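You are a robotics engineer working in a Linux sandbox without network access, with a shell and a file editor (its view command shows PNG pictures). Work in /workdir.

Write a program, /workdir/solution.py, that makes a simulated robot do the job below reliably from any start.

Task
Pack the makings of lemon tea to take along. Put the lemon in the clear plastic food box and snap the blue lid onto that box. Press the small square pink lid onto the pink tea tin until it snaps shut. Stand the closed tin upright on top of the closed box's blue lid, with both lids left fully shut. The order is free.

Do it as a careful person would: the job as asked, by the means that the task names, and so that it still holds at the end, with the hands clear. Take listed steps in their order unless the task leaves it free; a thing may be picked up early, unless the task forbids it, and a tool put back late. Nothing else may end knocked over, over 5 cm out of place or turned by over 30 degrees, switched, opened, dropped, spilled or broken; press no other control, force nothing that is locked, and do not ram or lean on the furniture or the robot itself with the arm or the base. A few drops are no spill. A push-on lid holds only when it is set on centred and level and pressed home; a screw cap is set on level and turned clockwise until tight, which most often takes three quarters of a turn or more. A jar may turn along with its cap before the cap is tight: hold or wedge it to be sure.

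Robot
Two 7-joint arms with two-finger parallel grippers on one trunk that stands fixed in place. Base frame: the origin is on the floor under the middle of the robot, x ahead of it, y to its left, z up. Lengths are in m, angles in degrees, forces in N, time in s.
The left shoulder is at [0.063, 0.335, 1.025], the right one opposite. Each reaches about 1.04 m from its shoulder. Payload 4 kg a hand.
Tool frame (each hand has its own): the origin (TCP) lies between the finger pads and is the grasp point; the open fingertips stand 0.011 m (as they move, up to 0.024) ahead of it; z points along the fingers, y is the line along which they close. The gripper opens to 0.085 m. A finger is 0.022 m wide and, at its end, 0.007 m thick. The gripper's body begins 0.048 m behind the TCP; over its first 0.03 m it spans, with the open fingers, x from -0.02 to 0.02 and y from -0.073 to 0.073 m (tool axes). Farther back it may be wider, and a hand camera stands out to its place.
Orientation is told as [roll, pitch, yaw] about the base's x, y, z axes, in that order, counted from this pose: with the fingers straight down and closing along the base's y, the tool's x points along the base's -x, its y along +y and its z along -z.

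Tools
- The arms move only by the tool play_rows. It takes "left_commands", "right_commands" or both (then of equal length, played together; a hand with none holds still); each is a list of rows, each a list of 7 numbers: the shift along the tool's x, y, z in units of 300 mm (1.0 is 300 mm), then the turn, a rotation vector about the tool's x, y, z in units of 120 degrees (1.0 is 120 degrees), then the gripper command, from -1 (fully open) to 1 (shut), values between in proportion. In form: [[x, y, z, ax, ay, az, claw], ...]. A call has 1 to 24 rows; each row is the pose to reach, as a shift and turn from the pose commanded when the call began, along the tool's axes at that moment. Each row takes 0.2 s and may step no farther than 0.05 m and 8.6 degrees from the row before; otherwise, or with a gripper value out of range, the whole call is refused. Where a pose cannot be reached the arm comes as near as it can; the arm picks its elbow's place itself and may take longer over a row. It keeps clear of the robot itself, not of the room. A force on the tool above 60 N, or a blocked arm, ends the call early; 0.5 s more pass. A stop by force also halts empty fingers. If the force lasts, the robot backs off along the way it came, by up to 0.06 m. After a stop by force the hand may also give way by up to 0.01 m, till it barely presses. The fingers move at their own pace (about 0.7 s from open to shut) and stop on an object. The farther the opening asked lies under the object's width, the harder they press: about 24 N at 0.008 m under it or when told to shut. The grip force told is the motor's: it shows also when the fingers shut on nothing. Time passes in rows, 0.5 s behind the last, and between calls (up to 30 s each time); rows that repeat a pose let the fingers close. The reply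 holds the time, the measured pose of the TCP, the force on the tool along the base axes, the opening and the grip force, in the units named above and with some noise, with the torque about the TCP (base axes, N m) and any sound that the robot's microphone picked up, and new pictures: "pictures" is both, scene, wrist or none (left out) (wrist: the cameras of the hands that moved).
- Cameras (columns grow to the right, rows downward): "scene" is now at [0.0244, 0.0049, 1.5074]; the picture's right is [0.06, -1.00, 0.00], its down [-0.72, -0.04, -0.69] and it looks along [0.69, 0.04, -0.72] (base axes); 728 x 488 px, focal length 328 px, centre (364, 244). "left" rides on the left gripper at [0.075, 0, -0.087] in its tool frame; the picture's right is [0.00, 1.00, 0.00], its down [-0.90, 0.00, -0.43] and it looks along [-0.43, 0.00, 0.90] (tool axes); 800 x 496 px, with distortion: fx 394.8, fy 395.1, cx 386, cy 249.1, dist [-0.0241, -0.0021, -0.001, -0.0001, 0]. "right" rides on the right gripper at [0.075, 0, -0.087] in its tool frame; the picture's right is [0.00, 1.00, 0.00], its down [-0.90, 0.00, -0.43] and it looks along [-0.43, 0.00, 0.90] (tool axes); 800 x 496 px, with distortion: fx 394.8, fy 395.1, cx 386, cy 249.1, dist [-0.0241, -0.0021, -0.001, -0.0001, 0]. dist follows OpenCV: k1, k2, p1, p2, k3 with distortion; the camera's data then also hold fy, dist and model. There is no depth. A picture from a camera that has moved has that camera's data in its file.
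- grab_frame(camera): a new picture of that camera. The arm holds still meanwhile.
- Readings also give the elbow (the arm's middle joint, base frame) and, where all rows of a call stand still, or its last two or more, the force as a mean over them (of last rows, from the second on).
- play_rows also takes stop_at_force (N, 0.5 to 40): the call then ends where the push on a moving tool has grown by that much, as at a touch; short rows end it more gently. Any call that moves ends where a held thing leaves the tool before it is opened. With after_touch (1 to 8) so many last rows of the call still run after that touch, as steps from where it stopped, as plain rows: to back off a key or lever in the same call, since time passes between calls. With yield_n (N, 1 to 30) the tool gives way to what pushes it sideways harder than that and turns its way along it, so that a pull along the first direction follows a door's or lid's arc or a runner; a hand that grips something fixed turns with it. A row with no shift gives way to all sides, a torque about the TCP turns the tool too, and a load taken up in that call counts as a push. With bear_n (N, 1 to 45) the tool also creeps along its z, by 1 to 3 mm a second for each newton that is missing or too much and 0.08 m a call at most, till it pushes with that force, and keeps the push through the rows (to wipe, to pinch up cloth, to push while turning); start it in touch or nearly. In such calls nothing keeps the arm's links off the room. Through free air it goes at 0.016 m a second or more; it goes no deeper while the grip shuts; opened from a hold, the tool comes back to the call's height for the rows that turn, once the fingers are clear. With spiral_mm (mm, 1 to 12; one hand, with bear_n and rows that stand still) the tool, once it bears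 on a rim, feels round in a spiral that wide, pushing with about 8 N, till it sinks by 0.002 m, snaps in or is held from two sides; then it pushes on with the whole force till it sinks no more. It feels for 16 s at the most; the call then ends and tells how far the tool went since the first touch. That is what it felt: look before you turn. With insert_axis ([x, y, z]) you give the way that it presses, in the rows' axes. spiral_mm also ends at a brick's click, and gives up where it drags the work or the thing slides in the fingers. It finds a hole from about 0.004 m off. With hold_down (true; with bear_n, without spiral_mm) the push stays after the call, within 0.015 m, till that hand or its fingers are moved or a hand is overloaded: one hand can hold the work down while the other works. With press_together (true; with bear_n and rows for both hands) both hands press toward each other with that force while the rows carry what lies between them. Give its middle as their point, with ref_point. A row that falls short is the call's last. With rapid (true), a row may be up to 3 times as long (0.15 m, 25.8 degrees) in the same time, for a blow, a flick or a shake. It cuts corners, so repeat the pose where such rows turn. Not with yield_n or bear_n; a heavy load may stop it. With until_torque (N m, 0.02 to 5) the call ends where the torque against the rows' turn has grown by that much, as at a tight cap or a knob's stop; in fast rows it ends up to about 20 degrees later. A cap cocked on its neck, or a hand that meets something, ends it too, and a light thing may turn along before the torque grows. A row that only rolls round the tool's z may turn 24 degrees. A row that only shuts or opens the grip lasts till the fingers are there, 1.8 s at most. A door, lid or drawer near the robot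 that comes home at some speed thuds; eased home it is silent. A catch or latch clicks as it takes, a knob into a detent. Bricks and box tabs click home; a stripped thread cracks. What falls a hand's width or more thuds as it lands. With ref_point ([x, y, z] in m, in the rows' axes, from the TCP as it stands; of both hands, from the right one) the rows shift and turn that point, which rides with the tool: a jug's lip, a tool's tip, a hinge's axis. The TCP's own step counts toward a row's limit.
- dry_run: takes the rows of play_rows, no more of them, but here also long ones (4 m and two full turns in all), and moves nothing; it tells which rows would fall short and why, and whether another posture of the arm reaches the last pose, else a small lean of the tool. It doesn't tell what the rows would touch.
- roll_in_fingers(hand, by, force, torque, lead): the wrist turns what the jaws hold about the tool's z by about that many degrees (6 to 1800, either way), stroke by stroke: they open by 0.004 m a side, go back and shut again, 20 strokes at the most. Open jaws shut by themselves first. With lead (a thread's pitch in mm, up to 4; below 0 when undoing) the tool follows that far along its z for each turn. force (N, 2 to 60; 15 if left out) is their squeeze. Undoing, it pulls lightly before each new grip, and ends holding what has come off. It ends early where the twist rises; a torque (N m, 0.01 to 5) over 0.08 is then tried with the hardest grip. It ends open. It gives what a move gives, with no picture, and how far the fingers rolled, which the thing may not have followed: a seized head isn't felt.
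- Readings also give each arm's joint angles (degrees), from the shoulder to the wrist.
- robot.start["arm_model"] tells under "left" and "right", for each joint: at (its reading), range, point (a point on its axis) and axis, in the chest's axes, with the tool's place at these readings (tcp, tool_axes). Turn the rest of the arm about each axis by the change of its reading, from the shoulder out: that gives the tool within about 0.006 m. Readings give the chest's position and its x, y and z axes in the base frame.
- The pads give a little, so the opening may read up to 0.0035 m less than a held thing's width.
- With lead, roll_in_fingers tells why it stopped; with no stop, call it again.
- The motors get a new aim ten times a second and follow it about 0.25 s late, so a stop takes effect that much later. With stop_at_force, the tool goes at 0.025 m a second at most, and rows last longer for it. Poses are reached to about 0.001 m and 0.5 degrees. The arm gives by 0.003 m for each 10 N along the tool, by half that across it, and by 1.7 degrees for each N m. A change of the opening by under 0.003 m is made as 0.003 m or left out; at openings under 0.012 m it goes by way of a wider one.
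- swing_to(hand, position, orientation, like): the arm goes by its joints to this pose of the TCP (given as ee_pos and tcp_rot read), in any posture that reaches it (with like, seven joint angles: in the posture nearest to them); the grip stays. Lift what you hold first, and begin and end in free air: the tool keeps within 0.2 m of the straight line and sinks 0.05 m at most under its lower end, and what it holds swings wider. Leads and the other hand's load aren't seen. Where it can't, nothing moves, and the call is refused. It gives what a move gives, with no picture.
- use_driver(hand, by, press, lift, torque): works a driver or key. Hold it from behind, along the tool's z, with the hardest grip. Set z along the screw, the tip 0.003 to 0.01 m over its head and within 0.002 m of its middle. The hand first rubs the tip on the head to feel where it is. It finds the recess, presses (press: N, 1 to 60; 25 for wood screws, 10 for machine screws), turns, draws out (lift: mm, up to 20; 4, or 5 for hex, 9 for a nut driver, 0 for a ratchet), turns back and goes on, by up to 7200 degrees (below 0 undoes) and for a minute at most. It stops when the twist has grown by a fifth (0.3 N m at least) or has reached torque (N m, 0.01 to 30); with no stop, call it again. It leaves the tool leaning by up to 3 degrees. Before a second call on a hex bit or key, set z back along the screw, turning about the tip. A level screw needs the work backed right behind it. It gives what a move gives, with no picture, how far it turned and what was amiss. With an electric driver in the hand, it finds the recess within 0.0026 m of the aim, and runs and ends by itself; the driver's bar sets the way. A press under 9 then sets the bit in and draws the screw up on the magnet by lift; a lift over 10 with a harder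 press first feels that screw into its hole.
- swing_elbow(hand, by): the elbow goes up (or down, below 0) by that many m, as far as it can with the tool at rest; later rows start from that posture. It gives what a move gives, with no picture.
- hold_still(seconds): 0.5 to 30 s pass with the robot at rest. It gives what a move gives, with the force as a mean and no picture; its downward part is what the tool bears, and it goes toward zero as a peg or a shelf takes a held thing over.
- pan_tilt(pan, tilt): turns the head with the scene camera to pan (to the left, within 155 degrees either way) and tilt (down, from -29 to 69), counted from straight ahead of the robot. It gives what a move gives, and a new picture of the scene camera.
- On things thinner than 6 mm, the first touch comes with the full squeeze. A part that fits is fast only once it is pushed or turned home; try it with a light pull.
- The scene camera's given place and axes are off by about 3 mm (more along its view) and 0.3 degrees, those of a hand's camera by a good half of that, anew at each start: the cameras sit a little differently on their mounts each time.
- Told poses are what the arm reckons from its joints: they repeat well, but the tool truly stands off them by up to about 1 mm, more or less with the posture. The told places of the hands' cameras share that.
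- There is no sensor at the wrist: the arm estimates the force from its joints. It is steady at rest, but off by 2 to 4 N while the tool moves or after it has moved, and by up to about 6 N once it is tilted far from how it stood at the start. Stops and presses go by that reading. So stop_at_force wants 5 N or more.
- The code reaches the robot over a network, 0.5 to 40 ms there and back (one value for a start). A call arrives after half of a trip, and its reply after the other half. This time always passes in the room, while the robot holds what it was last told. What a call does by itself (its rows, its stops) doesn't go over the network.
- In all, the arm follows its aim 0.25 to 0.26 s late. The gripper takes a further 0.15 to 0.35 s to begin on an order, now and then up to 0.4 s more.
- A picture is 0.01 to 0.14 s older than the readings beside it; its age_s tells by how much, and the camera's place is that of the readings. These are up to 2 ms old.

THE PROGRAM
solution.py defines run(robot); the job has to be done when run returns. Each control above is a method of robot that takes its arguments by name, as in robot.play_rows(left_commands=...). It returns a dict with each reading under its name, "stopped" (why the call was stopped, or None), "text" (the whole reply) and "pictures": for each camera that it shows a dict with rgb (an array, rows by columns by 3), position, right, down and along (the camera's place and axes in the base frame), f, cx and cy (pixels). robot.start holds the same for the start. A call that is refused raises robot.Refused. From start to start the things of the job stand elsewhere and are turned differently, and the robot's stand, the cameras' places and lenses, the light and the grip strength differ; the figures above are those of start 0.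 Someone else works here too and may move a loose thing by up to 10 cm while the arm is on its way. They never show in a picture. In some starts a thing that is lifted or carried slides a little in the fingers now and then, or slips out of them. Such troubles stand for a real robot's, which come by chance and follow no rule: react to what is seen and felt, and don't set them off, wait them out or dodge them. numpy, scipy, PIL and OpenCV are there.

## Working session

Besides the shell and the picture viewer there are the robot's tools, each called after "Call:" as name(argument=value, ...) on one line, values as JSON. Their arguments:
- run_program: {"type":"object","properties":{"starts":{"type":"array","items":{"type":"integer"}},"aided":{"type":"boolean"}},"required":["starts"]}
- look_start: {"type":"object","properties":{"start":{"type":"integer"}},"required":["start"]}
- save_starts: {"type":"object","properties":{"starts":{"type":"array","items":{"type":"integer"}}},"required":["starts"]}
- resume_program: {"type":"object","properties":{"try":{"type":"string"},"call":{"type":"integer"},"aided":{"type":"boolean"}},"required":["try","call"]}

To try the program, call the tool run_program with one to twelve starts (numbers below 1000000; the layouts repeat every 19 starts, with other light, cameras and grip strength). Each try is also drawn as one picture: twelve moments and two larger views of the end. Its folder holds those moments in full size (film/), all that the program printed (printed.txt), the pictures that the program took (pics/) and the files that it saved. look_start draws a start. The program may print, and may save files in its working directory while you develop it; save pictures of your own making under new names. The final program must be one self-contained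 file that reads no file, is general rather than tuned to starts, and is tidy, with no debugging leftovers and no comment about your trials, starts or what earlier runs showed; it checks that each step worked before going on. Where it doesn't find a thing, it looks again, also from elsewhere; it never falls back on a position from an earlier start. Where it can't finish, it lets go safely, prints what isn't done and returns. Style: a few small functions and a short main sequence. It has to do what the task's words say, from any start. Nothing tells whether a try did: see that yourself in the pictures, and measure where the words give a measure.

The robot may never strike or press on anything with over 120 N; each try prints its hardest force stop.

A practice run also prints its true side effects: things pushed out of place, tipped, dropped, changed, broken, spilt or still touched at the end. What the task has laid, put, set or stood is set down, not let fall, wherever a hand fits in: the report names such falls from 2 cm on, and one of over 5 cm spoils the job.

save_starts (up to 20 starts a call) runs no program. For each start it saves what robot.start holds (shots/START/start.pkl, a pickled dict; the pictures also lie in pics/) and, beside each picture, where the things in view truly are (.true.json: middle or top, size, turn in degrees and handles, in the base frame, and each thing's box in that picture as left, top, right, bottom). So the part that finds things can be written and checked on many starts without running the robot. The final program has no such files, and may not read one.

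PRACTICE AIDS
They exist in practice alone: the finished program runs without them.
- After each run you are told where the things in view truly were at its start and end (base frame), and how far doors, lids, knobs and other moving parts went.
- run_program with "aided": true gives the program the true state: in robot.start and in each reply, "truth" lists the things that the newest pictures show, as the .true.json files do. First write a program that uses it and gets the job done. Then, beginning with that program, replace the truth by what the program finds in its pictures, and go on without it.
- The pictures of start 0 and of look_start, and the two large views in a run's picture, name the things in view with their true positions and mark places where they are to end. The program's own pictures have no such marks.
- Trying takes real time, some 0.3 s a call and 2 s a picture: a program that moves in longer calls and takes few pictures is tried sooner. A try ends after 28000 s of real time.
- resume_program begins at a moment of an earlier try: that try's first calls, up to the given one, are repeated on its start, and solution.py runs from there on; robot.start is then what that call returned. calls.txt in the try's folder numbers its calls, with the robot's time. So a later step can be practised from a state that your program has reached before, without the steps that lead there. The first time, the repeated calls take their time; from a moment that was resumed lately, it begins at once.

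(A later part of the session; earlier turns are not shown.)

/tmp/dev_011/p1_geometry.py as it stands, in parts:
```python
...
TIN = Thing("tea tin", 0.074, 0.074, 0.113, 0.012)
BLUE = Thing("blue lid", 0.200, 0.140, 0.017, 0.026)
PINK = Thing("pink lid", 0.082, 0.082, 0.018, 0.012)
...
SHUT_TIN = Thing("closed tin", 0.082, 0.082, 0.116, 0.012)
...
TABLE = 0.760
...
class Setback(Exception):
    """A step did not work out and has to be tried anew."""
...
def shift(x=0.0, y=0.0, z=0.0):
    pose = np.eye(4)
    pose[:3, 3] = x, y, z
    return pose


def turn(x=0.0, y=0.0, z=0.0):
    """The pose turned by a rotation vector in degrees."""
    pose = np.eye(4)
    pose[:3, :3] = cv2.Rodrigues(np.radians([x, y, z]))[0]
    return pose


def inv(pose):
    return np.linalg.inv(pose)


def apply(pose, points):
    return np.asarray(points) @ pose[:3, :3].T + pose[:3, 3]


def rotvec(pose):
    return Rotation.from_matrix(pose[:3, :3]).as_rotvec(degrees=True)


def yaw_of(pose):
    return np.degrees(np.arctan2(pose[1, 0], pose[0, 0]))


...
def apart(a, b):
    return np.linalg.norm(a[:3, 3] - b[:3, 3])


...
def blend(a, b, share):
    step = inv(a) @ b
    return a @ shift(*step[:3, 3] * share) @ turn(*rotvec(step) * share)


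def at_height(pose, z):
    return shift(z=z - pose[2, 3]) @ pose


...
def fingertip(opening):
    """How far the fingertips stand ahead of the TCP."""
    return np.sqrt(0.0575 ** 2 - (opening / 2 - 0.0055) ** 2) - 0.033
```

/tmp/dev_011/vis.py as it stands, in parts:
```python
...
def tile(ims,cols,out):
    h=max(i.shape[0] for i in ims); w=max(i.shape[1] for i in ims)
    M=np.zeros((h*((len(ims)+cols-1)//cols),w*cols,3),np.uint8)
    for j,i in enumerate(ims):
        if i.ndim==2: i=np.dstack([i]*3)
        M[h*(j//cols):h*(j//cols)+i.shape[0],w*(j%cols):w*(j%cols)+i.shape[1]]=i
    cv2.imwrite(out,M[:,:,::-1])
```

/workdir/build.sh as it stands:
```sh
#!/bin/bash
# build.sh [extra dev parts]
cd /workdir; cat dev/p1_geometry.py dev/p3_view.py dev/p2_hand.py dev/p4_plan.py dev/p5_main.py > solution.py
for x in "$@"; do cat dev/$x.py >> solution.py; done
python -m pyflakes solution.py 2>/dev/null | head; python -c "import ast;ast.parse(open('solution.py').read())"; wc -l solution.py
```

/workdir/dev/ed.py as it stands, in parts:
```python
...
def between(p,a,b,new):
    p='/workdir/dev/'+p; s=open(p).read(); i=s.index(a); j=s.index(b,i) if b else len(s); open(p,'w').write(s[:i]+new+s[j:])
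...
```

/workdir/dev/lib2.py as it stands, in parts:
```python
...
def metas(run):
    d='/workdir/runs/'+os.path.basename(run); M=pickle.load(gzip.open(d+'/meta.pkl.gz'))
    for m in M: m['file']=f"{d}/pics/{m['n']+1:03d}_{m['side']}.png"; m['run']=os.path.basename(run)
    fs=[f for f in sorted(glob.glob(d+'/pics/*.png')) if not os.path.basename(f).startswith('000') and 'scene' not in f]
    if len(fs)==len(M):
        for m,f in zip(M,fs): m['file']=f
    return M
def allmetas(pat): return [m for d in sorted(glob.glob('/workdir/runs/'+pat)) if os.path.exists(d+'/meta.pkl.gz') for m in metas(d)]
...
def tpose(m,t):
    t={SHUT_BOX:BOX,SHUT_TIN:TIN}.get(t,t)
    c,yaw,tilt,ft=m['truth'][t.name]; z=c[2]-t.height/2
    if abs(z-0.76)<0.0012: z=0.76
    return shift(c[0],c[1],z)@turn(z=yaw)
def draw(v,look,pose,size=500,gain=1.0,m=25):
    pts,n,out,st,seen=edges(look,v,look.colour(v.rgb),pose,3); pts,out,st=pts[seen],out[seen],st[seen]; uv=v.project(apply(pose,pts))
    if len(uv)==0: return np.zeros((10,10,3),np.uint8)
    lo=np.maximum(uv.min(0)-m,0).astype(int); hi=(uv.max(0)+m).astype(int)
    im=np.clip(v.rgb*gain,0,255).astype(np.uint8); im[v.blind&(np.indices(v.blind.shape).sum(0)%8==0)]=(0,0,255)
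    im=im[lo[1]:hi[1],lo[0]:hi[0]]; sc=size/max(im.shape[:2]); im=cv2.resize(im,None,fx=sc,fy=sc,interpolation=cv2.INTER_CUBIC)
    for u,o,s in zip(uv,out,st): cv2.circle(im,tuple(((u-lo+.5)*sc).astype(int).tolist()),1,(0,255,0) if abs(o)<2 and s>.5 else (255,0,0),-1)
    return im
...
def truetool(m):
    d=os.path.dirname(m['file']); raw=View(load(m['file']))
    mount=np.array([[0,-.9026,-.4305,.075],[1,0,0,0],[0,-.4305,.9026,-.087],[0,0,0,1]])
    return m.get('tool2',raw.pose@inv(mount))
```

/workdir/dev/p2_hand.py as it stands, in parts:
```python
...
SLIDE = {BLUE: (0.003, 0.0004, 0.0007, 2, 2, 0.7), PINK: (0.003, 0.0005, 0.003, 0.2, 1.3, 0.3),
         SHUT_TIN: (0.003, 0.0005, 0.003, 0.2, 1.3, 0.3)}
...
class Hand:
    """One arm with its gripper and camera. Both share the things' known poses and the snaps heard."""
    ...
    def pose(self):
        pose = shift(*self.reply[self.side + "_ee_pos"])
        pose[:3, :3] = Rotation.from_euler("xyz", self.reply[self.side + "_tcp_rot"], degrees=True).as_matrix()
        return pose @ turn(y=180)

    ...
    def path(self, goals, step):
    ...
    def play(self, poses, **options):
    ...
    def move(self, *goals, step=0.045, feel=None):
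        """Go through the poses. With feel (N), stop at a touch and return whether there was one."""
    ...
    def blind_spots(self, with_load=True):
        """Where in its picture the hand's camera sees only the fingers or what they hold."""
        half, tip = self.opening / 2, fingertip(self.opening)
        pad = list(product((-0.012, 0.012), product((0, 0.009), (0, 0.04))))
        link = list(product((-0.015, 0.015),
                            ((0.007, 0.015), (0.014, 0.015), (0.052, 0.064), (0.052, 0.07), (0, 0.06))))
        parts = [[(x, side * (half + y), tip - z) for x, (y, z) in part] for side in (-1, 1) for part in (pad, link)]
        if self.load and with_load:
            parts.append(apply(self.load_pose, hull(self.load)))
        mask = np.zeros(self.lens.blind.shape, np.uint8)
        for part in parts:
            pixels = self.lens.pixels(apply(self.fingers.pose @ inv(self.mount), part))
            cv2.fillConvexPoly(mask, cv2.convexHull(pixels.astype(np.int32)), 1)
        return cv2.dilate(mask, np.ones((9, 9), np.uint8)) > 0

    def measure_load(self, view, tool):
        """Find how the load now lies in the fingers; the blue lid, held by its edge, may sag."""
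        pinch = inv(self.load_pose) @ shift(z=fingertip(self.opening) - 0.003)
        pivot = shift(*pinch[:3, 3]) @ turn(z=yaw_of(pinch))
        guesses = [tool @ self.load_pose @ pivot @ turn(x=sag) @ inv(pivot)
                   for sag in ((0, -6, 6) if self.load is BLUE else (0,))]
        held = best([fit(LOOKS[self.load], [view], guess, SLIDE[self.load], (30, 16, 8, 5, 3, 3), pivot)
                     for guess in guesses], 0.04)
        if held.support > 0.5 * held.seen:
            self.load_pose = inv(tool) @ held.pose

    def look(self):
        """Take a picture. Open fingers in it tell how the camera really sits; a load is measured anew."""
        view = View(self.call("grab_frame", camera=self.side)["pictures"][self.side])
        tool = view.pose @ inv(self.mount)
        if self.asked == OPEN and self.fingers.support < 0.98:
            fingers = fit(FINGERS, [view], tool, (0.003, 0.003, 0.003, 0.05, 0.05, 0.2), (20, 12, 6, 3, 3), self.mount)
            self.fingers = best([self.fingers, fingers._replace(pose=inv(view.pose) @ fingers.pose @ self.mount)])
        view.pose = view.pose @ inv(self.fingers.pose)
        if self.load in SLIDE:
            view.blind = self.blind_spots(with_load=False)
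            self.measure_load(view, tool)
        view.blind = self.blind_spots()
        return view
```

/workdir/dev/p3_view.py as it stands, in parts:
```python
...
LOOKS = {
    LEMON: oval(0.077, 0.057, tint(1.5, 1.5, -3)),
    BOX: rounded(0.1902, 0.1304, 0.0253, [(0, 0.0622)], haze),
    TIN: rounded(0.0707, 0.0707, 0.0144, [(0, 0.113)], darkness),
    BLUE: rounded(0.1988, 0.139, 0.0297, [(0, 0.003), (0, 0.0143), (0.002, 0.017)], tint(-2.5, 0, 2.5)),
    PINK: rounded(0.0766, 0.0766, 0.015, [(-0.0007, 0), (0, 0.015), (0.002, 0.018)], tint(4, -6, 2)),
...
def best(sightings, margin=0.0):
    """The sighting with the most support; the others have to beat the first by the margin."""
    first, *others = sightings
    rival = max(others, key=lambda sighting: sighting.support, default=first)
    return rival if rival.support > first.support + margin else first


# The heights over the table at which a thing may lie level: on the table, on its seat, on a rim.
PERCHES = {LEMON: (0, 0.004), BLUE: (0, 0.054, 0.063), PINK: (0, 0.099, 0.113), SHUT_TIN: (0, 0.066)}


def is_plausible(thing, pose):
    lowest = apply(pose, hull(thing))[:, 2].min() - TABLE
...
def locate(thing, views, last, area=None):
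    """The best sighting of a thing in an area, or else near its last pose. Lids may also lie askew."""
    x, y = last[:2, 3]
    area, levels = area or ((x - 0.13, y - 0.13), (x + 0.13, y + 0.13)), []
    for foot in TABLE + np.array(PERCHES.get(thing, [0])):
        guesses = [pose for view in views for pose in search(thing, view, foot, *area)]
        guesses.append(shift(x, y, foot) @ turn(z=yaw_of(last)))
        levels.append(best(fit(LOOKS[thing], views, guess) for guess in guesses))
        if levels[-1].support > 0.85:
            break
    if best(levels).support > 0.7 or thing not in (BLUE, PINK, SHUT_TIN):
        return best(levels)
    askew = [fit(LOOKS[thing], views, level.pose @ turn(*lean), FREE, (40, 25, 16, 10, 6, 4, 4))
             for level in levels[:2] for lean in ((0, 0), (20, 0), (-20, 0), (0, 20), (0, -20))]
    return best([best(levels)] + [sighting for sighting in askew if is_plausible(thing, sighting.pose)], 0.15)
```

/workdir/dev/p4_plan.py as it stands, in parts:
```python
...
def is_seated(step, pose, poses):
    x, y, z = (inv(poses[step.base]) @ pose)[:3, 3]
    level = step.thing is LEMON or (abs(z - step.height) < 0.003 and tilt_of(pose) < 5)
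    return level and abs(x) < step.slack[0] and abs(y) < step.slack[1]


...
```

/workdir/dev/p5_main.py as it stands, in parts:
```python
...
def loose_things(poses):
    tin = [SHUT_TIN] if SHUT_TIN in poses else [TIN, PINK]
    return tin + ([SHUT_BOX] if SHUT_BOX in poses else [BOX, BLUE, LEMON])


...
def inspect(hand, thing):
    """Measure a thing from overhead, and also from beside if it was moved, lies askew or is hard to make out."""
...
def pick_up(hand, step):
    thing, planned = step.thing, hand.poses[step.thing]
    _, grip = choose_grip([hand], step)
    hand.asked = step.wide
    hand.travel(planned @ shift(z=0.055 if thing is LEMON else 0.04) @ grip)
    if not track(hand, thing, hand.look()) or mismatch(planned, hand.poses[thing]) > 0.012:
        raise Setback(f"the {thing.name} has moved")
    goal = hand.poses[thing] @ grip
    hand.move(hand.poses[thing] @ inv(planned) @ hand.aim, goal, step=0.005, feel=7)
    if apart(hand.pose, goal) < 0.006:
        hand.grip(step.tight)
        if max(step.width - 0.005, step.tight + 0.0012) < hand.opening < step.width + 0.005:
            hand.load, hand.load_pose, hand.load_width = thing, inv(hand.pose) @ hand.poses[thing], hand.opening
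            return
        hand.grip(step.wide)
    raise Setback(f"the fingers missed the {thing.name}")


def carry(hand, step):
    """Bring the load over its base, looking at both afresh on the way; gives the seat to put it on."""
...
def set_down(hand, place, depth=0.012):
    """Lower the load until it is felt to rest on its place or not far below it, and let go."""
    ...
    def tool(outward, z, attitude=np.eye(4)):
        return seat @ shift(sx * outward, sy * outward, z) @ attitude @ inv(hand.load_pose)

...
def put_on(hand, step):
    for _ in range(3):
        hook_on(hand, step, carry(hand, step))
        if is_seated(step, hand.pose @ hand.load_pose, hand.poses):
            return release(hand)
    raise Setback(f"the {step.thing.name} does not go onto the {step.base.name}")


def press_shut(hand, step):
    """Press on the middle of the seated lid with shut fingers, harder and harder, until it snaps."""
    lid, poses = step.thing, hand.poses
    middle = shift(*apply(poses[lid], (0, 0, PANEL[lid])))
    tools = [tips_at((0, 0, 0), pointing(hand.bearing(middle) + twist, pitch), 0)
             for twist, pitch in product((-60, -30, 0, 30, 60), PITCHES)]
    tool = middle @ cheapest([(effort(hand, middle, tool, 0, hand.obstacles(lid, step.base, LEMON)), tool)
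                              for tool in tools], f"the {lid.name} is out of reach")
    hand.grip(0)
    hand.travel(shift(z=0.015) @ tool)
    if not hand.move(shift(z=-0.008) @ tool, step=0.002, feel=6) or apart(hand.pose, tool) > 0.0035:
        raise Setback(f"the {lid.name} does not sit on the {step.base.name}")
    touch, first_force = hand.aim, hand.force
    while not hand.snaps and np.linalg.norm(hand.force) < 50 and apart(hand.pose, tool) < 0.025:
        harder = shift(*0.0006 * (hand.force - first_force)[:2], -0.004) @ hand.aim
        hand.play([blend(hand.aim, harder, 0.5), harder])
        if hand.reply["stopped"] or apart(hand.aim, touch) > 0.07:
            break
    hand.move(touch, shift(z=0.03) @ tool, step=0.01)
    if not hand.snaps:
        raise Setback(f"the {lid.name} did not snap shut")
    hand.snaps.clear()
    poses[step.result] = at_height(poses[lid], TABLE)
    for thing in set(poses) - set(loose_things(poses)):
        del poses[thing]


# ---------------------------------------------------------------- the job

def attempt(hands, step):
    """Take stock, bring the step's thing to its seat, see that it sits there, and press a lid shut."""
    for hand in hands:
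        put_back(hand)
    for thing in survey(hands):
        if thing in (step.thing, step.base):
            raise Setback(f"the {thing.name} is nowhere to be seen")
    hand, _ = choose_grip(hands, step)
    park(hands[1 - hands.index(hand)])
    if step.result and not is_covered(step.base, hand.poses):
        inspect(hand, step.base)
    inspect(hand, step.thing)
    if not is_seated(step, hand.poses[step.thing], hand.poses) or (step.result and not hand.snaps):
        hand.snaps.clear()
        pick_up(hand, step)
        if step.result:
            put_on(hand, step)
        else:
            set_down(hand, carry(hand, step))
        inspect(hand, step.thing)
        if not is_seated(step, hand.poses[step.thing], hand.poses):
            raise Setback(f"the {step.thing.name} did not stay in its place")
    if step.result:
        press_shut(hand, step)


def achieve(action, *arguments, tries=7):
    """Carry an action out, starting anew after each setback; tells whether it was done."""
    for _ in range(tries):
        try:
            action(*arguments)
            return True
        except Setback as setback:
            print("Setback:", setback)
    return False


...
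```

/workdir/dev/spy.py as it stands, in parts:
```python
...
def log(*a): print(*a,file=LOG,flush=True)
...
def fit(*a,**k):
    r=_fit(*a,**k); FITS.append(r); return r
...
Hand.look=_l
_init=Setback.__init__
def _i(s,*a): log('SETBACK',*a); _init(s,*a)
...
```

View /workdir/pics/a.png

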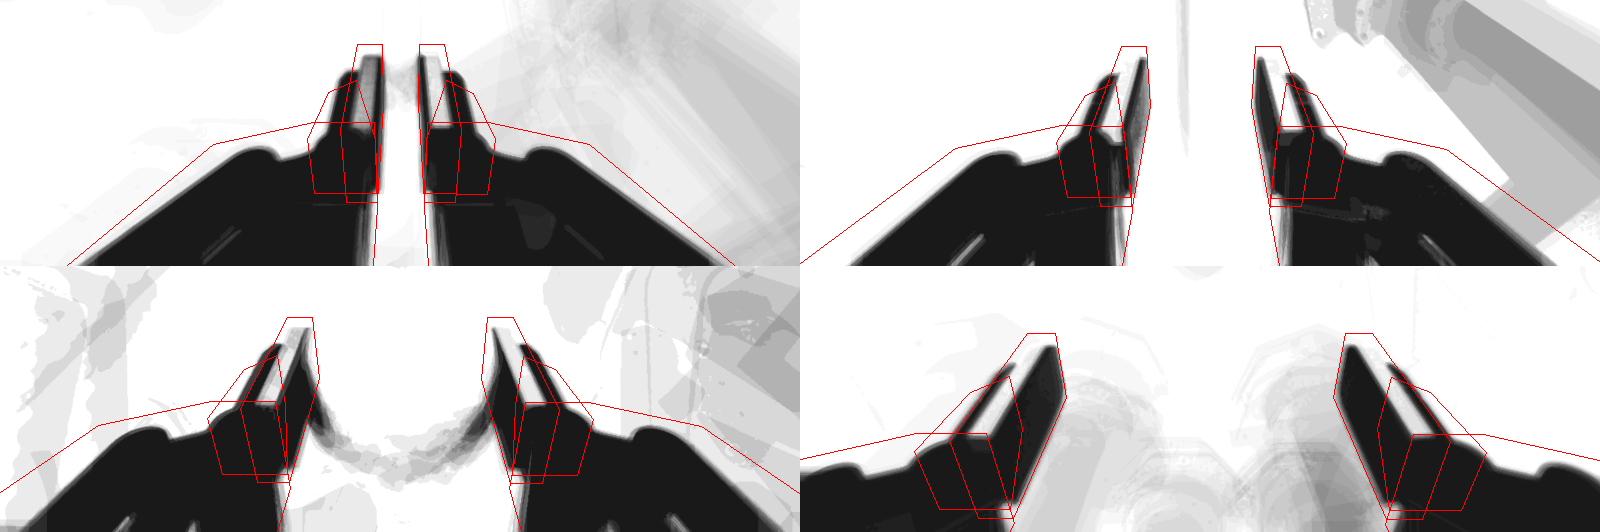

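```bash
cd /workdir && python - <<'E'
from dev.ed import *
between(H,"        pad = list(product","        if self.load and with_load","""        pad = 0.012, ((0, 0), (0.009, 0), (0.013, 0.013), (0.014, 0.04), (0, 0.04))
        link = 0.014, ((0, 0.04), (0.014, 0.04), (0.033, 0.049), (0.046, 0.075), (0, 0.075))
        parts = [[(x, side * (half + y), tip - z) for x in (-depth, depth) for y, z in profile]
                 for side in (-1, 1) for depth, profile in (pad, link)]
""")
between(H,"        held = best([fit(","    def look",'''        fits = [fit(LOOKS[self.load], [view], guess, SLIDE[self.load], (30, 16, 8, 5, 3, 3), pivot)
                for guess in guesses]
        held = best(fits[:1] + [sagged for sagged in fits[1:] if sagged.support > 0.9 * sagged.seen], 0.06)
        if held.support > 0.5 * held.seen:
            self.load_pose = inv(tool) @ held.pose

''')
sub(Vw,"if best(levels).support > 0.7 or thing not in (BLUE, PINK, SHUT_TIN):","if best(levels).support >= SURELY_LEVEL.get(thing, 0):")
sub(Vw,"SHUT_TIN: (0, 0.066)}\n","SHUT_TIN: (0, 0.066)}\n# With less support for a level pose, a thing may lie askew; highlights blur the pink lid's outline.\nSURELY_LEVEL = {BLUE: 0.9, PINK: 0.7, SHUT_TIN: 0.7}\n")
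sub(Vw,"if levels[-1].support > 0.85:","if levels[-1].support > 0.9:")
sub(Vw,"sighting.pose)], 0.15)","sighting.pose)], 0.1)")
sub(M,"""            hand.load, hand.load_pose, hand.load_width = thing, inv(hand.pose) @ hand.poses[thing], hand.opening
""","""            x, _, z = (inv(hand.pose) @ goal)[:3, 3]
            hand.load, hand.load_pose, hand.load_width = thing, shift(x, 0, z) @ inv(grip), hand.opening
""")
between(M,"    if not hand.move(shift(z=-0.008)","# ---------------------------------------------------------------- the job",'''    sits = hand.move(shift(z=-0.008) @ tool, step=0.002, feel=6) and apart(hand.pose, tool) < 0.0035
    touch, first_force = hand.aim, hand.force
    while sits and not hand.snaps and np.linalg.norm(hand.force) < 50 and apart(hand.pose, tool) < 0.025:
        harder = shift(*0.0006 * (hand.force - first_force)[:2], -0.004) @ hand.aim
        hand.play([blend(hand.aim, harder, 0.5), harder])
        if hand.reply["stopped"] or apart(hand.aim, touch) > 0.07:
            break
    hand.move(touch, shift(z=0.03) @ tool, step=0.01)
    if not hand.snaps:
        return False
    hand.snaps.clear()
    poses[step.result] = at_height(poses[lid], TABLE)
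    for thing in set(poses) - set(loose_things(poses)):
        del poses[thing]
    return True


''')
sub(M,"harder and harder, until it snaps.","harder and harder; tells whether it snapped.")
between(M,"    inspect(hand, step.thing)\n    if not is_seated","def achieve",'''    if not finish(hand, step):
        pick_up(hand, step)
        if step.result:
            put_on(hand, step)
        else:
            set_down(hand, carry(hand, step))
        if not finish(hand, step):
            raise Setback(f"the {step.thing.name} is not home")


''')
sub(M,'def attempt(','''def finish(hand, step):
    """Whether the thing is seen on its seat and, if it is a lid, snaps shut under a press."""
    inspect(hand, step.thing)
    return is_seated(step, hand.poses[step.thing], hand.poses) and (not step.result or press_shut(hand, step))


def attempt(''')
sub(M,"    hand.asked = step.wide\n","    hand.snaps.clear()\n    hand.asked = step.wide\n")
sub('spy.py',"_init=Setback","""_play=Hand.play
def _p(h,poses,**k):
    _play(h,poses,**k); log('   e',np.round((h.pose-h.aim)[:3,3]*1000,1),np.round(rotvec(h.pose@inv(h.aim)),2),'stop' if h.reply['stopped'] else '')
Hand.play=_p
_init=Setback""")
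E
cat > /tmp/b.py <<'E'
import sys; sys.path.insert(0,'/workdir')
from dev.lib2 import *
for m in allmetas('012*')+allmetas('011_start8')+allmetas('011_start12'):
    if m['load']!='blue lid': continue
    v=V(m,False); tool=truetool(m); lp=m['load_pose']
    pinch=inv(lp)@shift(z=fingertip(m['opening'])-0.003)
    k=np.argmax(np.abs(pinch[:2,3])); want=np.sign(pinch[k,3])*((0.1,0.07)[k]-0.006); dv=np.zeros(3); dv[k]=pinch[k,3]-want; lp=lp@shift(*dv)
    pinch=inv(lp)@shift(z=fingertip(m['opening'])-0.003)
    piv=shift(*pinch[:3,3])@turn(z=yaw_of(pinch))
    c,yaw,tilt,ft=m['truth']['blue lid']; out=[]
    for d in (0,-6,6):
        s=fit(LOOKS[BLUE],[v],tool@lp@piv@turn(x=d)@inv(piv),SLIDE[BLUE],(30,16,8,5,3,3),piv)
        out.append(f"{s.support:.2f}/{s.seen:.2f} {int(np.round((apply(s.pose,(0,0,0.0085))-c)*1000)[2])}".ljust(14))
        if d==0: q=abs((inv(s.pose)@tool@shift(z=fingertip(m['opening'])-0.003))[k,3])-abs(want)
    print(m['file'][20:26],tilt,round(q*1000,1),*out)
E
python /tmp/b.py
```

```text
art22/ 0 -0.2 0.33/0.36 0    0.30/0.38 -1   0.28/0.33 10  
art22/ 4 -0.2 0.33/0.36 0    0.31/0.38 0    0.30/0.36 2   
art22/ 1 -0.2 0.34/0.36 0    0.34/0.37 -1   0.32/0.36 1   
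art31/ 0 -0.2 0.32/0.32 -1   0.32/0.38 -6   0.22/0.31 8   
art31/ 7 -0.1 0.33/0.33 -1   0.32/0.38 -6   0.24/0.32 7   
art31/ 2 -0.0 0.31/0.33 -1   0.32/0.38 -6   0.29/0.29 5   
art32/ 0 -0.2 0.38/0.40 0    0.29/0.36 9    0.36/0.41 -1  
art32/ 5 -0.2 0.38/0.39 0    0.30/0.35 8    0.36/0.39 0   
art32/ 1 -0.2 0.39/0.40 1    0.31/0.37 9    0.39/0.41 0   
art33/ 0 -0.3 0.35/0.38 1    0.36/0.38 0    0.35/0.38 1   
art33/ 5 -0.2 0.36/0.38 0    0.36/0.38 -1   0.34/0.36 0   
art33/ 1 -0.3 0.35/0.37 1    0.35/0.38 0    0.34/0.36 2   
art34/ 0 -0.1 0.31/0.31 -1   0.31/0.31 -1   0.26/0.26 8   
art34/ 5 -0.1 0.31/0.32 -2   0.31/0.31 -2   0.27/0.28 7   
art34/ 0 -0.1 0.31/0.32 -1   0.31/0.31 -2   0.27/0.28 7   
art35/ 0 -0.2 0.33/0.34 -1   0.34/0.39 -5   0.23/0.33 9   
art35/ 4 -0.3 0.33/0.34 1    0.34/0.38 -4   0.23/0.35 11  
art35/ 0 -0.3 0.33/0.33 -1   0.34/0.38 -7   0.23/0.34 8   
art36/ 0 -0.4 0.32/0.32 0    0.32/0.32 0    0.14/0.28 6   
art36/ 5 -0.1 0.32/0.33 0    0.33/0.33 0    0.21/0.28 6   
art36/ 0 -0.1 0.32/0.32 0    0.13/0.38 -10  0.20/0.28 6   
art37/ 0 -0.2 0.39/0.39 1    0.31/0.32 10   0.38/0.39 0   
art37/ 5 -0.1 0.38/0.38 0    0.29/0.31 9    0.38/0.39 -1  
art37/ 1 -0.2 0.38/0.38 0    0.31/0.31 9    0.39/0.39 0   
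art38/ 0 -0.2 0.36/0.36 -2   0.26/0.37 7    0.36/0.37 -6  
art38/ 5 -0.2 0.35/0.36 -2   0.24/0.35 7    0.36/0.37 -7  
art38/ 1 -0.2 0.34/0.34 -2   0.24/0.33 6    0.34/0.36 -7  
art39/ 0 -0.2 0.32/0.34 0    0.29/0.34 -1   0.26/0.32 8   
art39/ 9 -0.0 0.32/0.36 -2   0.27/0.45 -16  0.33/0.35 -1  
art39/ 6 -0.1 0.33/0.38 -3   0.29/0.52 -18  0.36/0.39 -1  
art39/ 11 0.2 0.28/0.50 -16  0.26/0.62 -26  0.34/0.38 -2  
art39/ 14 0.1 0.27/0.49 -15  0.26/0.62 -25  0.34/0.39 -2  
art39/ 0 -0.2 0.36/0.36 -1   0.33/0.37 -2   0.26/0.32 9   
art39/ 5 -0.2 0.34/0.36 -1   0.32/0.36 -2   0.25/0.31 9   
art39/ 4 -0.2 0.31/0.33 -1   0.30/0.42 -15  0.32/0.33 -1  
art39/ 9 0.2 0.29/0.41 -14  0.28/0.46 -22  0.31/0.35 -2  
art39/ 13 0.3 0.30/0.42 -14  0.21/0.47 -25  0.26/0.33 -3  
art39/ 15 0.3 0.23/0.47 -23  0.23/0.61 -35  0.31/0.42 -14 
art40/ 0 -0.3 0.36/0.36 0    0.23/0.40 -5   0.23/0.32 6   
art40/ 5 -0.3 0.36/0.36 1    0.36/0.36 1    0.23/0.32 7   
art40/ 0 -0.3 0.36/0.36 0    0.36/0.36 0    0.23/0.31 6   
art8/p 6 -0.0 0.40/0.42 1    0.41/0.42 0    0.21/0.29 21  
art8/p 5 0.1 0.40/0.42 0    0.41/0.42 0    0.40/0.42 1   
art8/p 1 0.1 0.40/0.42 0    0.40/0.42 0    0.39/0.41 1   
art8/p 6 -0.0 0.24/0.30 11   0.41/0.42 0    0.19/0.28 21  
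art8/p 5 -0.1 0.26/0.30 10   0.39/0.42 0    0.21/0.29 20  
art8/p 0 -0.1 0.34/0.37 0    0.32/0.38 -1   0.22/0.31 10  
art12/ 6 0.2 0.39/0.40 0    0.41/0.42 -1   0.22/0.33 17  
art12/ 5 0.3 0.41/0.42 -1   0.41/0.42 -1   0.39/0.41 0   
art12/ 1 0.3 0.37/0.39 0    0.38/0.39 0    0.38/0.39 1   
```

```bash
cd /workdir && python - <<'E'
from dev.ed import *
between(H,"        held = best(fits[:1]","    def look",'''        held = best([each._replace(support=2 * each.support - each.seen) for each in fits], 0.1)
        if held.support > 0:
            self.load_pose = inv(tool) @ held.pose

''')
E
./build.sh spy
```

```text
961 solution.py
```

Call:
run_program(starts=[39,41,42,43,44,45,46,47,48,49,50,51], aided=true)

```text
start 39: the program ran to its end; ended at 202 s after 111 calls; force stops 0; side effects: none; picture: runs/013_start39/film.png
truly, at the start (base frame, m): lemon middle [0.825, 0.49, 0.788], turned -120.0 degrees; food box top [0.659, 0.016, 0.764], turned 30.0 degrees; food box middle [0.659, 0.016, 0.791], turned 30.0 degrees; tea tin middle [0.731, 0.216, 0.816], turned 148.0 degrees; lid middle [0.72, -0.25, 0.768], turned -90.0 degrees
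truly, at the end (base frame, m): food box middle [0.659, 0.017, 0.791], turned 30.0 degrees; tea tin middle [0.659, 0.015, 0.882], turned 150.0 degrees; lid middle [0.659, 0.017, 0.821], turned -150.0 degrees
Done: the tin is shut
Done: the lemon is in the box
Done: the box is shut
Done: the tin stands on the box

start 41: the program ran to its end; ended at 204 s after 109 calls; force stops 0; side effects: none; picture: runs/013_start41/film.png
truly, at the start (base frame, m): lemon middle [0.828, 0.506, 0.788], turned 97.0 degrees; food box top [0.703, -0.026, 0.764], turned -118.0 degrees; food box middle [0.703, -0.026, 0.791], turned -118.0 degrees; tea tin middle [0.72, 0.189, 0.816], turned -100.0 degrees; lid middle [0.72, -0.3, 0.768], turned -90.0 degrees
truly, at the end (base frame, m): food box middle [0.706, -0.025, 0.791], turned -118.0 degrees; tea tin middle [0.707, -0.025, 0.882], turned -119.0 degrees; lid middle [0.706, -0.025, 0.821], turned -118.0 degrees
Done: the tin is shut
Done: the lemon is in the box
Done: the box is shut
Done: the tin stands on the box

start 42: the program ran to its end; ended at 200 s after 110 calls; force stops 0; side effects: none; picture: runs/013_start42/film.png
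truly, at the start (base frame, m): lemon middle [0.86, 0.276, 0.788], turned -147.0 degrees; food box top [0.729, -0.084, 0.764], turned 17.0 degrees; food box middle [0.729, -0.084, 0.791], turned 17.0 degrees; tea tin middle [0.677, 0.104, 0.816], turned -100.0 degrees; lid middle [0.77, -0.3, 0.768], turned -90.0 degrees
truly, at the end (base frame, m): food box middle [0.728, -0.083, 0.791], turned 17.0 degrees; tea tin middle [0.726, -0.082, 0.882], turned -118.0 degrees; lid middle [0.728, -0.083, 0.821], turned 17.0 degrees
Done: the tin is shut
Done: the lemon is in the box
Done: the box is shut
Done: the tin stands on the box

start 43: the program ran to its end; ended at 200 s after 111 calls; force stops 0; side effects: none; picture: runs/013_start43/film.png
truly, at the start (base frame, m): lemon middle [0.835, 0.46, 0.788], turned 133.0 degrees; food box top [0.658, -0.077, 0.764], turned -90.0 degrees; food box middle [0.658, -0.077, 0.791], turned -90.0 degrees; tea tin middle [0.806, 0.146, 0.816], turned -147.0 degrees; lid middle [0.72, -0.3, 0.768], turned -90.0 degrees
truly, at the end (base frame, m): food box middle [0.658, -0.076, 0.791], turned -90.0 degrees; tea tin middle [0.657, -0.076, 0.882], turned -120.0 degrees; lid middle [0.658, -0.076, 0.821], turned -90.0 degrees
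Done: the tin is shut
Done: the lemon is in the box
Done: the box is shut
Done: the tin stands on the box

start 44: the program ran to its end; ended at 261 s after 131 calls; force stops 0; side effects: none; picture: runs/013_start44/film.png
truly, at the start (base frame, m): lemon middle [0.633, 0.398, 0.788], turned 162.0 degrees; food box top [0.708, -0.012, 0.764], turned 74.0 degrees; food box middle [0.708, -0.012, 0.791], turned 74.0 degrees; tea tin middle [0.712, 0.192, 0.816], turned -132.0 degrees; lid middle [0.67, -0.3, 0.768], turned -90.0 degrees; lid middle [0.65, 0.3, 0.769], turned -90.0 degrees
truly, at the end (base frame, m): food box middle [0.709, -0.011, 0.791], turned 74.0 degrees; tea tin middle [0.709, -0.013, 0.882], turned -121.0 degrees; lid middle [0.709, -0.011, 0.821], turned -106.0 degrees
Setback: the tea tin is not where it was
Done: the tin is shut
Done: the lemon is in the box
Done: the box is shut
Done: the tin stands on the box

start 45: the program ran to its end; ended at 198 s after 112 calls; force stops 0; side effects: none; picture: runs/013_start45/film.png
truly, at the start (base frame, m): lemon middle [0.812, 0.35, 0.788], turned -105.0 degrees; food box top [0.677, -0.073, 0.764], turned -71.0 degrees; food box middle [0.677, -0.073, 0.791], turned -71.0 degrees; tea tin middle [0.825, 0.074, 0.816], turned -7.0 degrees; lid middle [0.72, -0.3, 0.768], turned -90.0 degrees
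truly, at the end (base frame, m): food box middle [0.678, -0.07, 0.791], turned -71.0 degrees; tea tin middle [0.679, -0.068, 0.882], turned -26.0 degrees; lid middle [0.678, -0.07, 0.821], turned -71.0 degrees
Done: the tin is shut
Done: the lemon is in the box
Done: the box is shut
Done: the tin stands on the box

start 46: the program ran to its end; ended at 203 s after 112 calls; force stops 0; side effects: none; picture: runs/013_start46/film.png
truly, at the start (base frame, m): lemon middle [0.799, 0.369, 0.788], turned -110.0 degrees; food box top [0.746, -0.05, 0.764], turned 86.0 degrees; food box middle [0.746, -0.05, 0.791], turned 86.0 degrees; tea tin middle [0.748, 0.17, 0.816], turned 87.0 degrees; lid middle [0.72, -0.3, 0.768], turned -90.0 degrees
truly, at the end (base frame, m): food box middle [0.748, -0.05, 0.791], turned 85.0 degrees; tea tin middle [0.75, -0.05, 0.882], turned 56.0 degrees; lid middle [0.748, -0.05, 0.821], turned -95.0 degrees
Done: the tin is shut
Done: the lemon is in the box
Done: the box is shut
Done: the tin stands on the box

start 47: the program ran to its end; ended at 205 s after 112 calls; force stops 0; side effects: none; picture: runs/013_start47/film.png
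truly, at the start (base frame, m): lemon middle [0.81, 0.144, 0.788], turned 170.0 degrees; food box top [0.726, -0.062, 0.764], turned 162.0 degrees; food box middle [0.726, -0.062, 0.791], turned 162.0 degrees; tea tin middle [0.669, 0.145, 0.816], turned -72.0 degrees; lid middle [0.72, -0.35, 0.768], turned -90.0 degrees; lid middle [0.7, 0.25, 0.769], turned -90.0 degrees
truly, at the end (base frame, m): food box middle [0.728, -0.06, 0.791], turned 162.0 degrees; tea tin middle [0.73, -0.06, 0.882], turned -123.0 degrees; lid middle [0.728, -0.06, 0.821], turned -18.0 degrees
Done: the tin is shut
Done: the lemon is in the box
Done: the box is shut
Done: the tin stands on the box

start 48: the program ran to its end; ended at 230 s after 124 calls; force stops 0; side effects: none; picture: runs/013_start48/film.png
truly, at the start (base frame, m): lemon middle [0.79, 0.406, 0.788], turned -164.0 degrees; food box top [0.821, -0.04, 0.764], turned -86.0 degrees; food box middle [0.821, -0.04, 0.791], turned -86.0 degrees; tea tin middle [0.784, 0.131, 0.816], turned 13.0 degrees; lid middle [0.77, -0.3, 0.768], turned -90.0 degrees
truly, at the end (base frame, m): food box middle [0.824, -0.041, 0.791], turned -86.0 degrees; tea tin middle [0.823, -0.043, 0.882], turned -26.0 degrees; lid middle [0.824, -0.041, 0.821], turned -86.0 degrees
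Setback: the pink lid slipped out of the fingers
Done: the tin is shut
Done: the lemon is in the box
Done: the box is shut
Done: the tin stands on the box

start 49: the program ran to its end; ended at 197 s after 110 calls; force stops 0; side effects: none; picture: runs/013_start49/film.png
truly, at the start (base frame, m): lemon middle [0.804, 0.531, 0.788], turned -65.0 degrees; food box top [0.677, 0.043, 0.764], turned -94.0 degrees; food box middle [0.677, 0.043, 0.791], turned -94.0 degrees; tea tin middle [0.715, 0.222, 0.816], turned 96.0 degrees; lid middle [0.72, -0.25, 0.768], turned -90.0 degrees
truly, at the end (base frame, m): food box middle [0.679, 0.044, 0.791], turned -93.0 degrees; tea tin middle [0.679, 0.043, 0.882], turned 71.0 degrees; lid middle [0.679, 0.044, 0.821], turned -93.0 degrees
Done: the tin is shut
Done: the lemon is in the box
Done: the box is shut
Done: the tin stands on the box

start 50: the program ran to its end; ended at 198 s after 111 calls; force stops 0; side effects: none; picture: runs/013_start50/film.png
truly, at the start (base frame, m): lemon middle [0.808, 0.132, 0.788], turned -157.0 degrees; food box top [0.728, -0.115, 0.764], turned -69.0 degrees; food box middle [0.728, -0.115, 0.791], turned -69.0 degrees; tea tin middle [0.616, 0.067, 0.816], turned -48.0 degrees; lid middle [0.72, -0.35, 0.768], turned -90.0 degrees; lid middle [0.7, 0.25, 0.769], turned -90.0 degrees
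truly, at the end (base frame, m): food box middle [0.728, -0.112, 0.791], turned -69.0 degrees; tea tin middle [0.73, -0.111, 0.882], turned -68.0 degrees; lid middle [0.728, -0.112, 0.821], turned -69.0 degrees
Done: the tin is shut
Done: the lemon is in the box
Done: the box is shut
Done: the tin stands on the box

start 51: the program ran to its end; ended at 205 s after 110 calls; force stops 0; side effects: none; picture: runs/013_start51/film.png
truly, at the start (base frame, m): lemon middle [0.759, 0.445, 0.788], turned -88.0 degrees; food box top [0.675, -0.117, 0.764], turned 19.0 degrees; food box middle [0.675, -0.117, 0.791], turned 19.0 degrees; tea tin middle [0.707, 0.068, 0.816], turned -72.0 degrees; lid middle [0.72, -0.35, 0.768], turned -90.0 degrees; lid middle [0.7, 0.25, 0.769], turned -90.0 degrees
truly, at the end (base frame, m): food box middle [0.675, -0.115, 0.791], turned 19.0 degrees; tea tin middle [0.675, -0.113, 0.882], turned -70.0 degrees; lid middle [0.675, -0.115, 0.821], turned 19.0 degrees
Done: the tin is shut
Done: the lemon is in the box
Done: the box is shut
Done: the tin stands on the box
```

```bash
cd /workdir && f=runs/013_start44/log.txt; grep -B22 -A12 SETBACK $f | grep -vE "grab_frame|^   e" | cut -c1-150; echo; f=runs/013_start48/log.txt; grep -B10 -A2 SETBACK $f | cut -c1-170; cat > dev/aimerr.py <<'E'
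import re,glob,sys,numpy as np
np.set_printoptions(precision=2,suppress=True)
E=[];Pairs=[]
for f in glob.glob(f'/workdir/runs/{sys.argv[1]}*/log.txt'):
    last={}
    for l in open(f):
        m=re.match(r'  \d+ t\S+ (\w) n(\d+).* F \[(.*?)\]',l)
        if m: h=m[1]; F=np.linalg.norm(eval(m[3]))
        if l.startswith('   e'):
            v=np.array([float(x) for x in re.findall(r'-?\d+\.\d*',l)])
            if 'stop' in l or F>5 or len(v)!=6: last.pop(h,None); continue
            E.append(v)
            if h in last: Pairs.append((last[h],v))
            last[h]=v
E=np.array(E); P=np.array(Pairs); print(len(E),'mean',E.mean(0),'sd',E.std(0),'p99',np.percentile(abs(E),99,axis=0))
print('corr',[round(np.corrcoef(P[:,0,k],P[:,1,k])[0,1],2) for k in range(6)])
E
python dev/aimerr.py 013
```

```text
LOCATE pink lid [0.6482, 0.3004, 0.76] yaw 0.0 tilt 0.0 1.00/1.00 (0.06s)
IS_SEATED pink lid False [0.0364, 0.1201, -0.099] yaw -47.3 tilt 0.0 (0.00s)
CHOOSE_GRIP pink lid left [0.6482, 0.3016, 0.7751] yaw 90.0 tilt 8.0 (0.02s)
  12 t34.3 l n17 [0.6482, 0.3018, 0.8147] [-0.1, 7.8, -90.1] F [-0.7, -0.6, 1.4] op 0.0852
LOCATE pink lid [0.6499, 0.2998, 0.76] yaw 0.2 tilt 0.0 0.70/1.00 (0.15s)
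TRACK pink lid True 0.70/1.00 [0.6499, 0.2998, 0.76] yaw 0.2 tilt 0.0 d [ 1.7 -0.7  0. ]
  14 t36.9 l n9 [0.6492, 0.3007, 0.7742] [-0.1, 7.8, -90.1] F [-0.3, -0.6, -0.2] op 0.0852
  15 t38.8 l n1 [0.6491, 0.3007, 0.7747] [-0.1, 7.8, -89.8] F [0.7, -0.3, -0.2] op 0.0816
      TRUE pink lid [0.649, 0.3, 0.769] -90.0 0 [0.76, 0.778]
LOOKOUT [0.03 0.09 0.  ] [0.79166667] (0.10s)
  16 t44.0 l n23 [0.7421, 0.2818, 0.9128] [0.0, 7.9, 137.5] F [0.9, 0.9, -0.6] op 0.0816
      TRUE pink lid [0.742, 0.281, 0.907] 137.0 0 [0.898, 0.916]
      TRUE pink lid [0.742, 0.281, 0.907] 137.0 0 [0.897, 0.916]
HELD pink lid 0.78/0.78 [ 0.2 -0.3  0.4] [ 0.6  0.  -0.1] [0.7416, 0.2821, 0.8985] yaw -132.6 tilt 0.5
LOCATE tea tin [0.711, 0.192, 0.76] yaw 47.6 tilt 0.0 0.42/0.88 (0.06s)
TRACK tea tin False 0.42/0.88 [0.7119, 0.1924, 0.76] yaw 47.4 tilt 0.0 d [0. 0. 0.]
SETBACK the tea tin is not where it was
  18 t49.1 l n22 [0.6498, 0.3003, 0.8041] [0.0, 7.5, -89.8] F [-1.8, -0.3, 0.5] op 0.0816
      TRUE pink lid [0.65, 0.3, 0.798] -90.0 0 [0.789, 0.807]
  19 t49.9 l n1 [0.6494, 0.3007, 0.7959] [-0.1, 7.4, -89.8] F [-0.1, 0.3, 0.5] op 0.0816
      TRUE pink lid [0.649, 0.3, 0.79] -90.0 0 [0.781, 0.799]
  20 t52.5 l n12 [0.6499, 0.3008, 0.775] [-0.1, 7.5, -89.8] F [-0.9, -0.7, -0.3] op 0.0816 stopped in row 11 (left hand): FORCE's line, as far along a
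      TRUE pink lid [0.65, 0.3, 0.769] -90.0 0 [0.76, 0.778]
  21 t53.5 l n1 [0.6498, 0.3008, 0.7749] [-0.1, 7.5, -89.8] F [-0.8, -0.4, -0.7] op 0.0852
  22 t54.6 l n3 [0.6497, 0.3008, 0.8045] [-0.1, 7.5, -89.8] F [-1.0, 0.3, 0.3] op 0.0852

TRACK pink lid True 1.00/1.00 [0.7502, 0.2996, 0.76] yaw 0.1 tilt 0.0 d [-0.4  0.4  0. ]
  14 t32.6 l n10 [0.7512, 0.2992, 0.7766] [0.3, 20.1, -180.0] F [0.6, -0.7, 0.1] op 0.0851
   e [-0.1 -0.4 -0.2] [-0.28 -0.1  -0.24] 
  15 t34.2 l n1 [0.7512, 0.2994, 0.7768] [0.2, 20.1, -180.0] F [0.5, -0.7, 0.0] op 0.0815
      TRUE pink lid [0.75, 0.299, 0.769] -90.0 0 [0.76, 0.778]
   e [-0.1 -0.1  0.1] [-0.15 -0.09 -0.17] 
LOOKOUT [-0.03 -0.09  0.  ] [0.79166667] (0.09s)
  16 t36.1 l n12 [0.7508, 0.2993, 0.9077] [0.3, 20.0, -180.0] F [-0.2, 0.6, -0.1] op 0.0232 stopped in row 4 (left hand): the held thing left the tool; the commanded pose
      TRUE pink lid [0.754, 0.298, 0.769] -90.0 0 [0.76, 0.778]
   e [-0.5 -0.2  0.1] [-0.24  0.01 -0.21] stop
SETBACK the pink lid slipped out of the fingers
  17 t39.3 l n11 [0.5988, 0.3207, 1.1499] [0.1, 30.1, -179.9] F [0.6, 0.2, 1.1] op 0.0848
   e [-1.2  0.7 -0.1] [-0.09 -0.1   0.05] 
782 mean [-0.11  0.02  0.08  0.   -0.01  0.01] sd [0.53 0.45 0.76 0.14 0.14 0.14] p99 [1.8  1.2  3.7  0.35 0.33 0.36]
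corr [np.float64(0.38), np.float64(0.14), np.float64(0.27), np.float64(0.24), np.float64(0.23), np.float64(0.24)]
```

```bash
cd /workdir && cat > dev/stats.py <<'E'
import re,glob,sys,numpy as np,collections
np.set_printoptions(precision=2,suppress=True,linewidth=200)
T=collections.defaultdict(list)
for p in sys.argv[1:]:
  for f in glob.glob(f'/workdir/runs/{p}*/log.txt'):
    for l in open(f):
        m=re.match(r'(TRACK|HELD) ([a-z ]+?) (?:True |False )?(\d\.\d+)/(\d\.\d+)',l)
        if m: T[m[1],m[2]].append((float(m[3])/max(float(m[4]),.01),float(m[4]),f[14:-8]))
for k,v in sorted(T.items()):
    v.sort(); print(k,len(v),'ratio',np.percentile([x[0] for x in v],[0,10,50]),'seen',np.percentile([x[1] for x in v],[0,50]),[x[2] for x in v[:3]])
E
python dev/stats.py 011 012 013; cat > /tmp/b.py <<'E'
import sys; sys.path.insert(0,'/workdir')
from dev.lib2 import *
R=[]
for d in sorted(glob.glob('runs/01[123]*')):
    m=[m for m in metas(d) if m['load']=='pink lid'][0]
    v=V(m); p=tpose(m,TIN); s=fit(LOOKS[TIN],[v],p); R.append((s.support/s.seen,d,draw(v,LOOKS[TIN],s.pose,380,1.3),err(TIN,s.pose,p)))
R.sort(key=lambda r:r[0])
for r in R[:8]: print(r[0],r[1],r[3])
print(np.std([r[3] for r in R],0))
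tile([r[2] for r in R[:8]],4,'/workdir/pics/a.png')
E
python /tmp/b.py
```

```text
('HELD', 'blue lid') 112 ratio [0.46 0.79 0.97] seen [0.28 0.35] ['012_start39', '012_start39', '012_start39']
('HELD', 'closed tin') 34 ratio [0.42 0.74 0.9 ] seen [0.43 0.51] ['012_start31', '013_start50', '011_start12']
('HELD', 'pink lid') 110 ratio [0.67 0.82 0.96] seen [0.57 0.79] ['012_start37', '012_start33', '011_start17']
('TRACK', 'blue lid') 45 ratio [0.57 0.79 0.96] seen [0.5  0.56] ['012_start36', '012_start39', '012_start39']
('TRACK', 'closed box') 34 ratio [0.96 0.97 1.  ] seen [0.09 0.35] ['012_start33', '011_start23', '012_start37']
('TRACK', 'closed tin') 34 ratio [0.53 0.64 0.99] seen [1. 1.] ['012_start31', '013_start44', '013_start42']
('TRACK', 'food box') 74 ratio [0.   0.78 0.94] seen [0.06 0.57] ['011_start17', '012_start32', '013_start45']
('TRACK', 'lemon') 36 ratio [0.59 0.67 0.76] seen [1. 1.] ['011_start17', '013_start42', '013_start45']
('TRACK', 'pink lid') 40 ratio [0.5  0.79 0.99] seen [1. 1.] ['012_start36', '013_start44', '012_start22']
('TRACK', 'tea tin') 38 ratio [0.48 0.72 0.91] seen [0.59 0.84] ['013_start44', '013_start44', '011_start22']
0.4539007092198582 runs/013_start44 [-0.97  0.04  0.   -0.39  0.  ]
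0.6343283582089552 runs/011_start22 [-1.17 -2.09  0.    0.25  0.  ]
0.7410071942446044 runs/012_start22 [-1.13 -1.95  0.    0.11  0.  ]
0.7586206896551725 runs/012_start32 [-0.74 -0.68  0.   -0.19  0.  ]
0.7787167847156524 runs/013_start43 [-1.04  0.19  0.    0.19  0.  ]
0.7947138577167477 runs/012_start31 [ 0.73 -0.29  0.   -0.91  0.  ]
0.8017241379310346 runs/013_start51 [-0.14  0.05  0.    0.47  0.  ]
0.823943661971831 runs/013_start50 [ 0.02 -0.33  0.   -0.25  0.  ]
[0.62 0.83 0.   0.39 0.  ]
```

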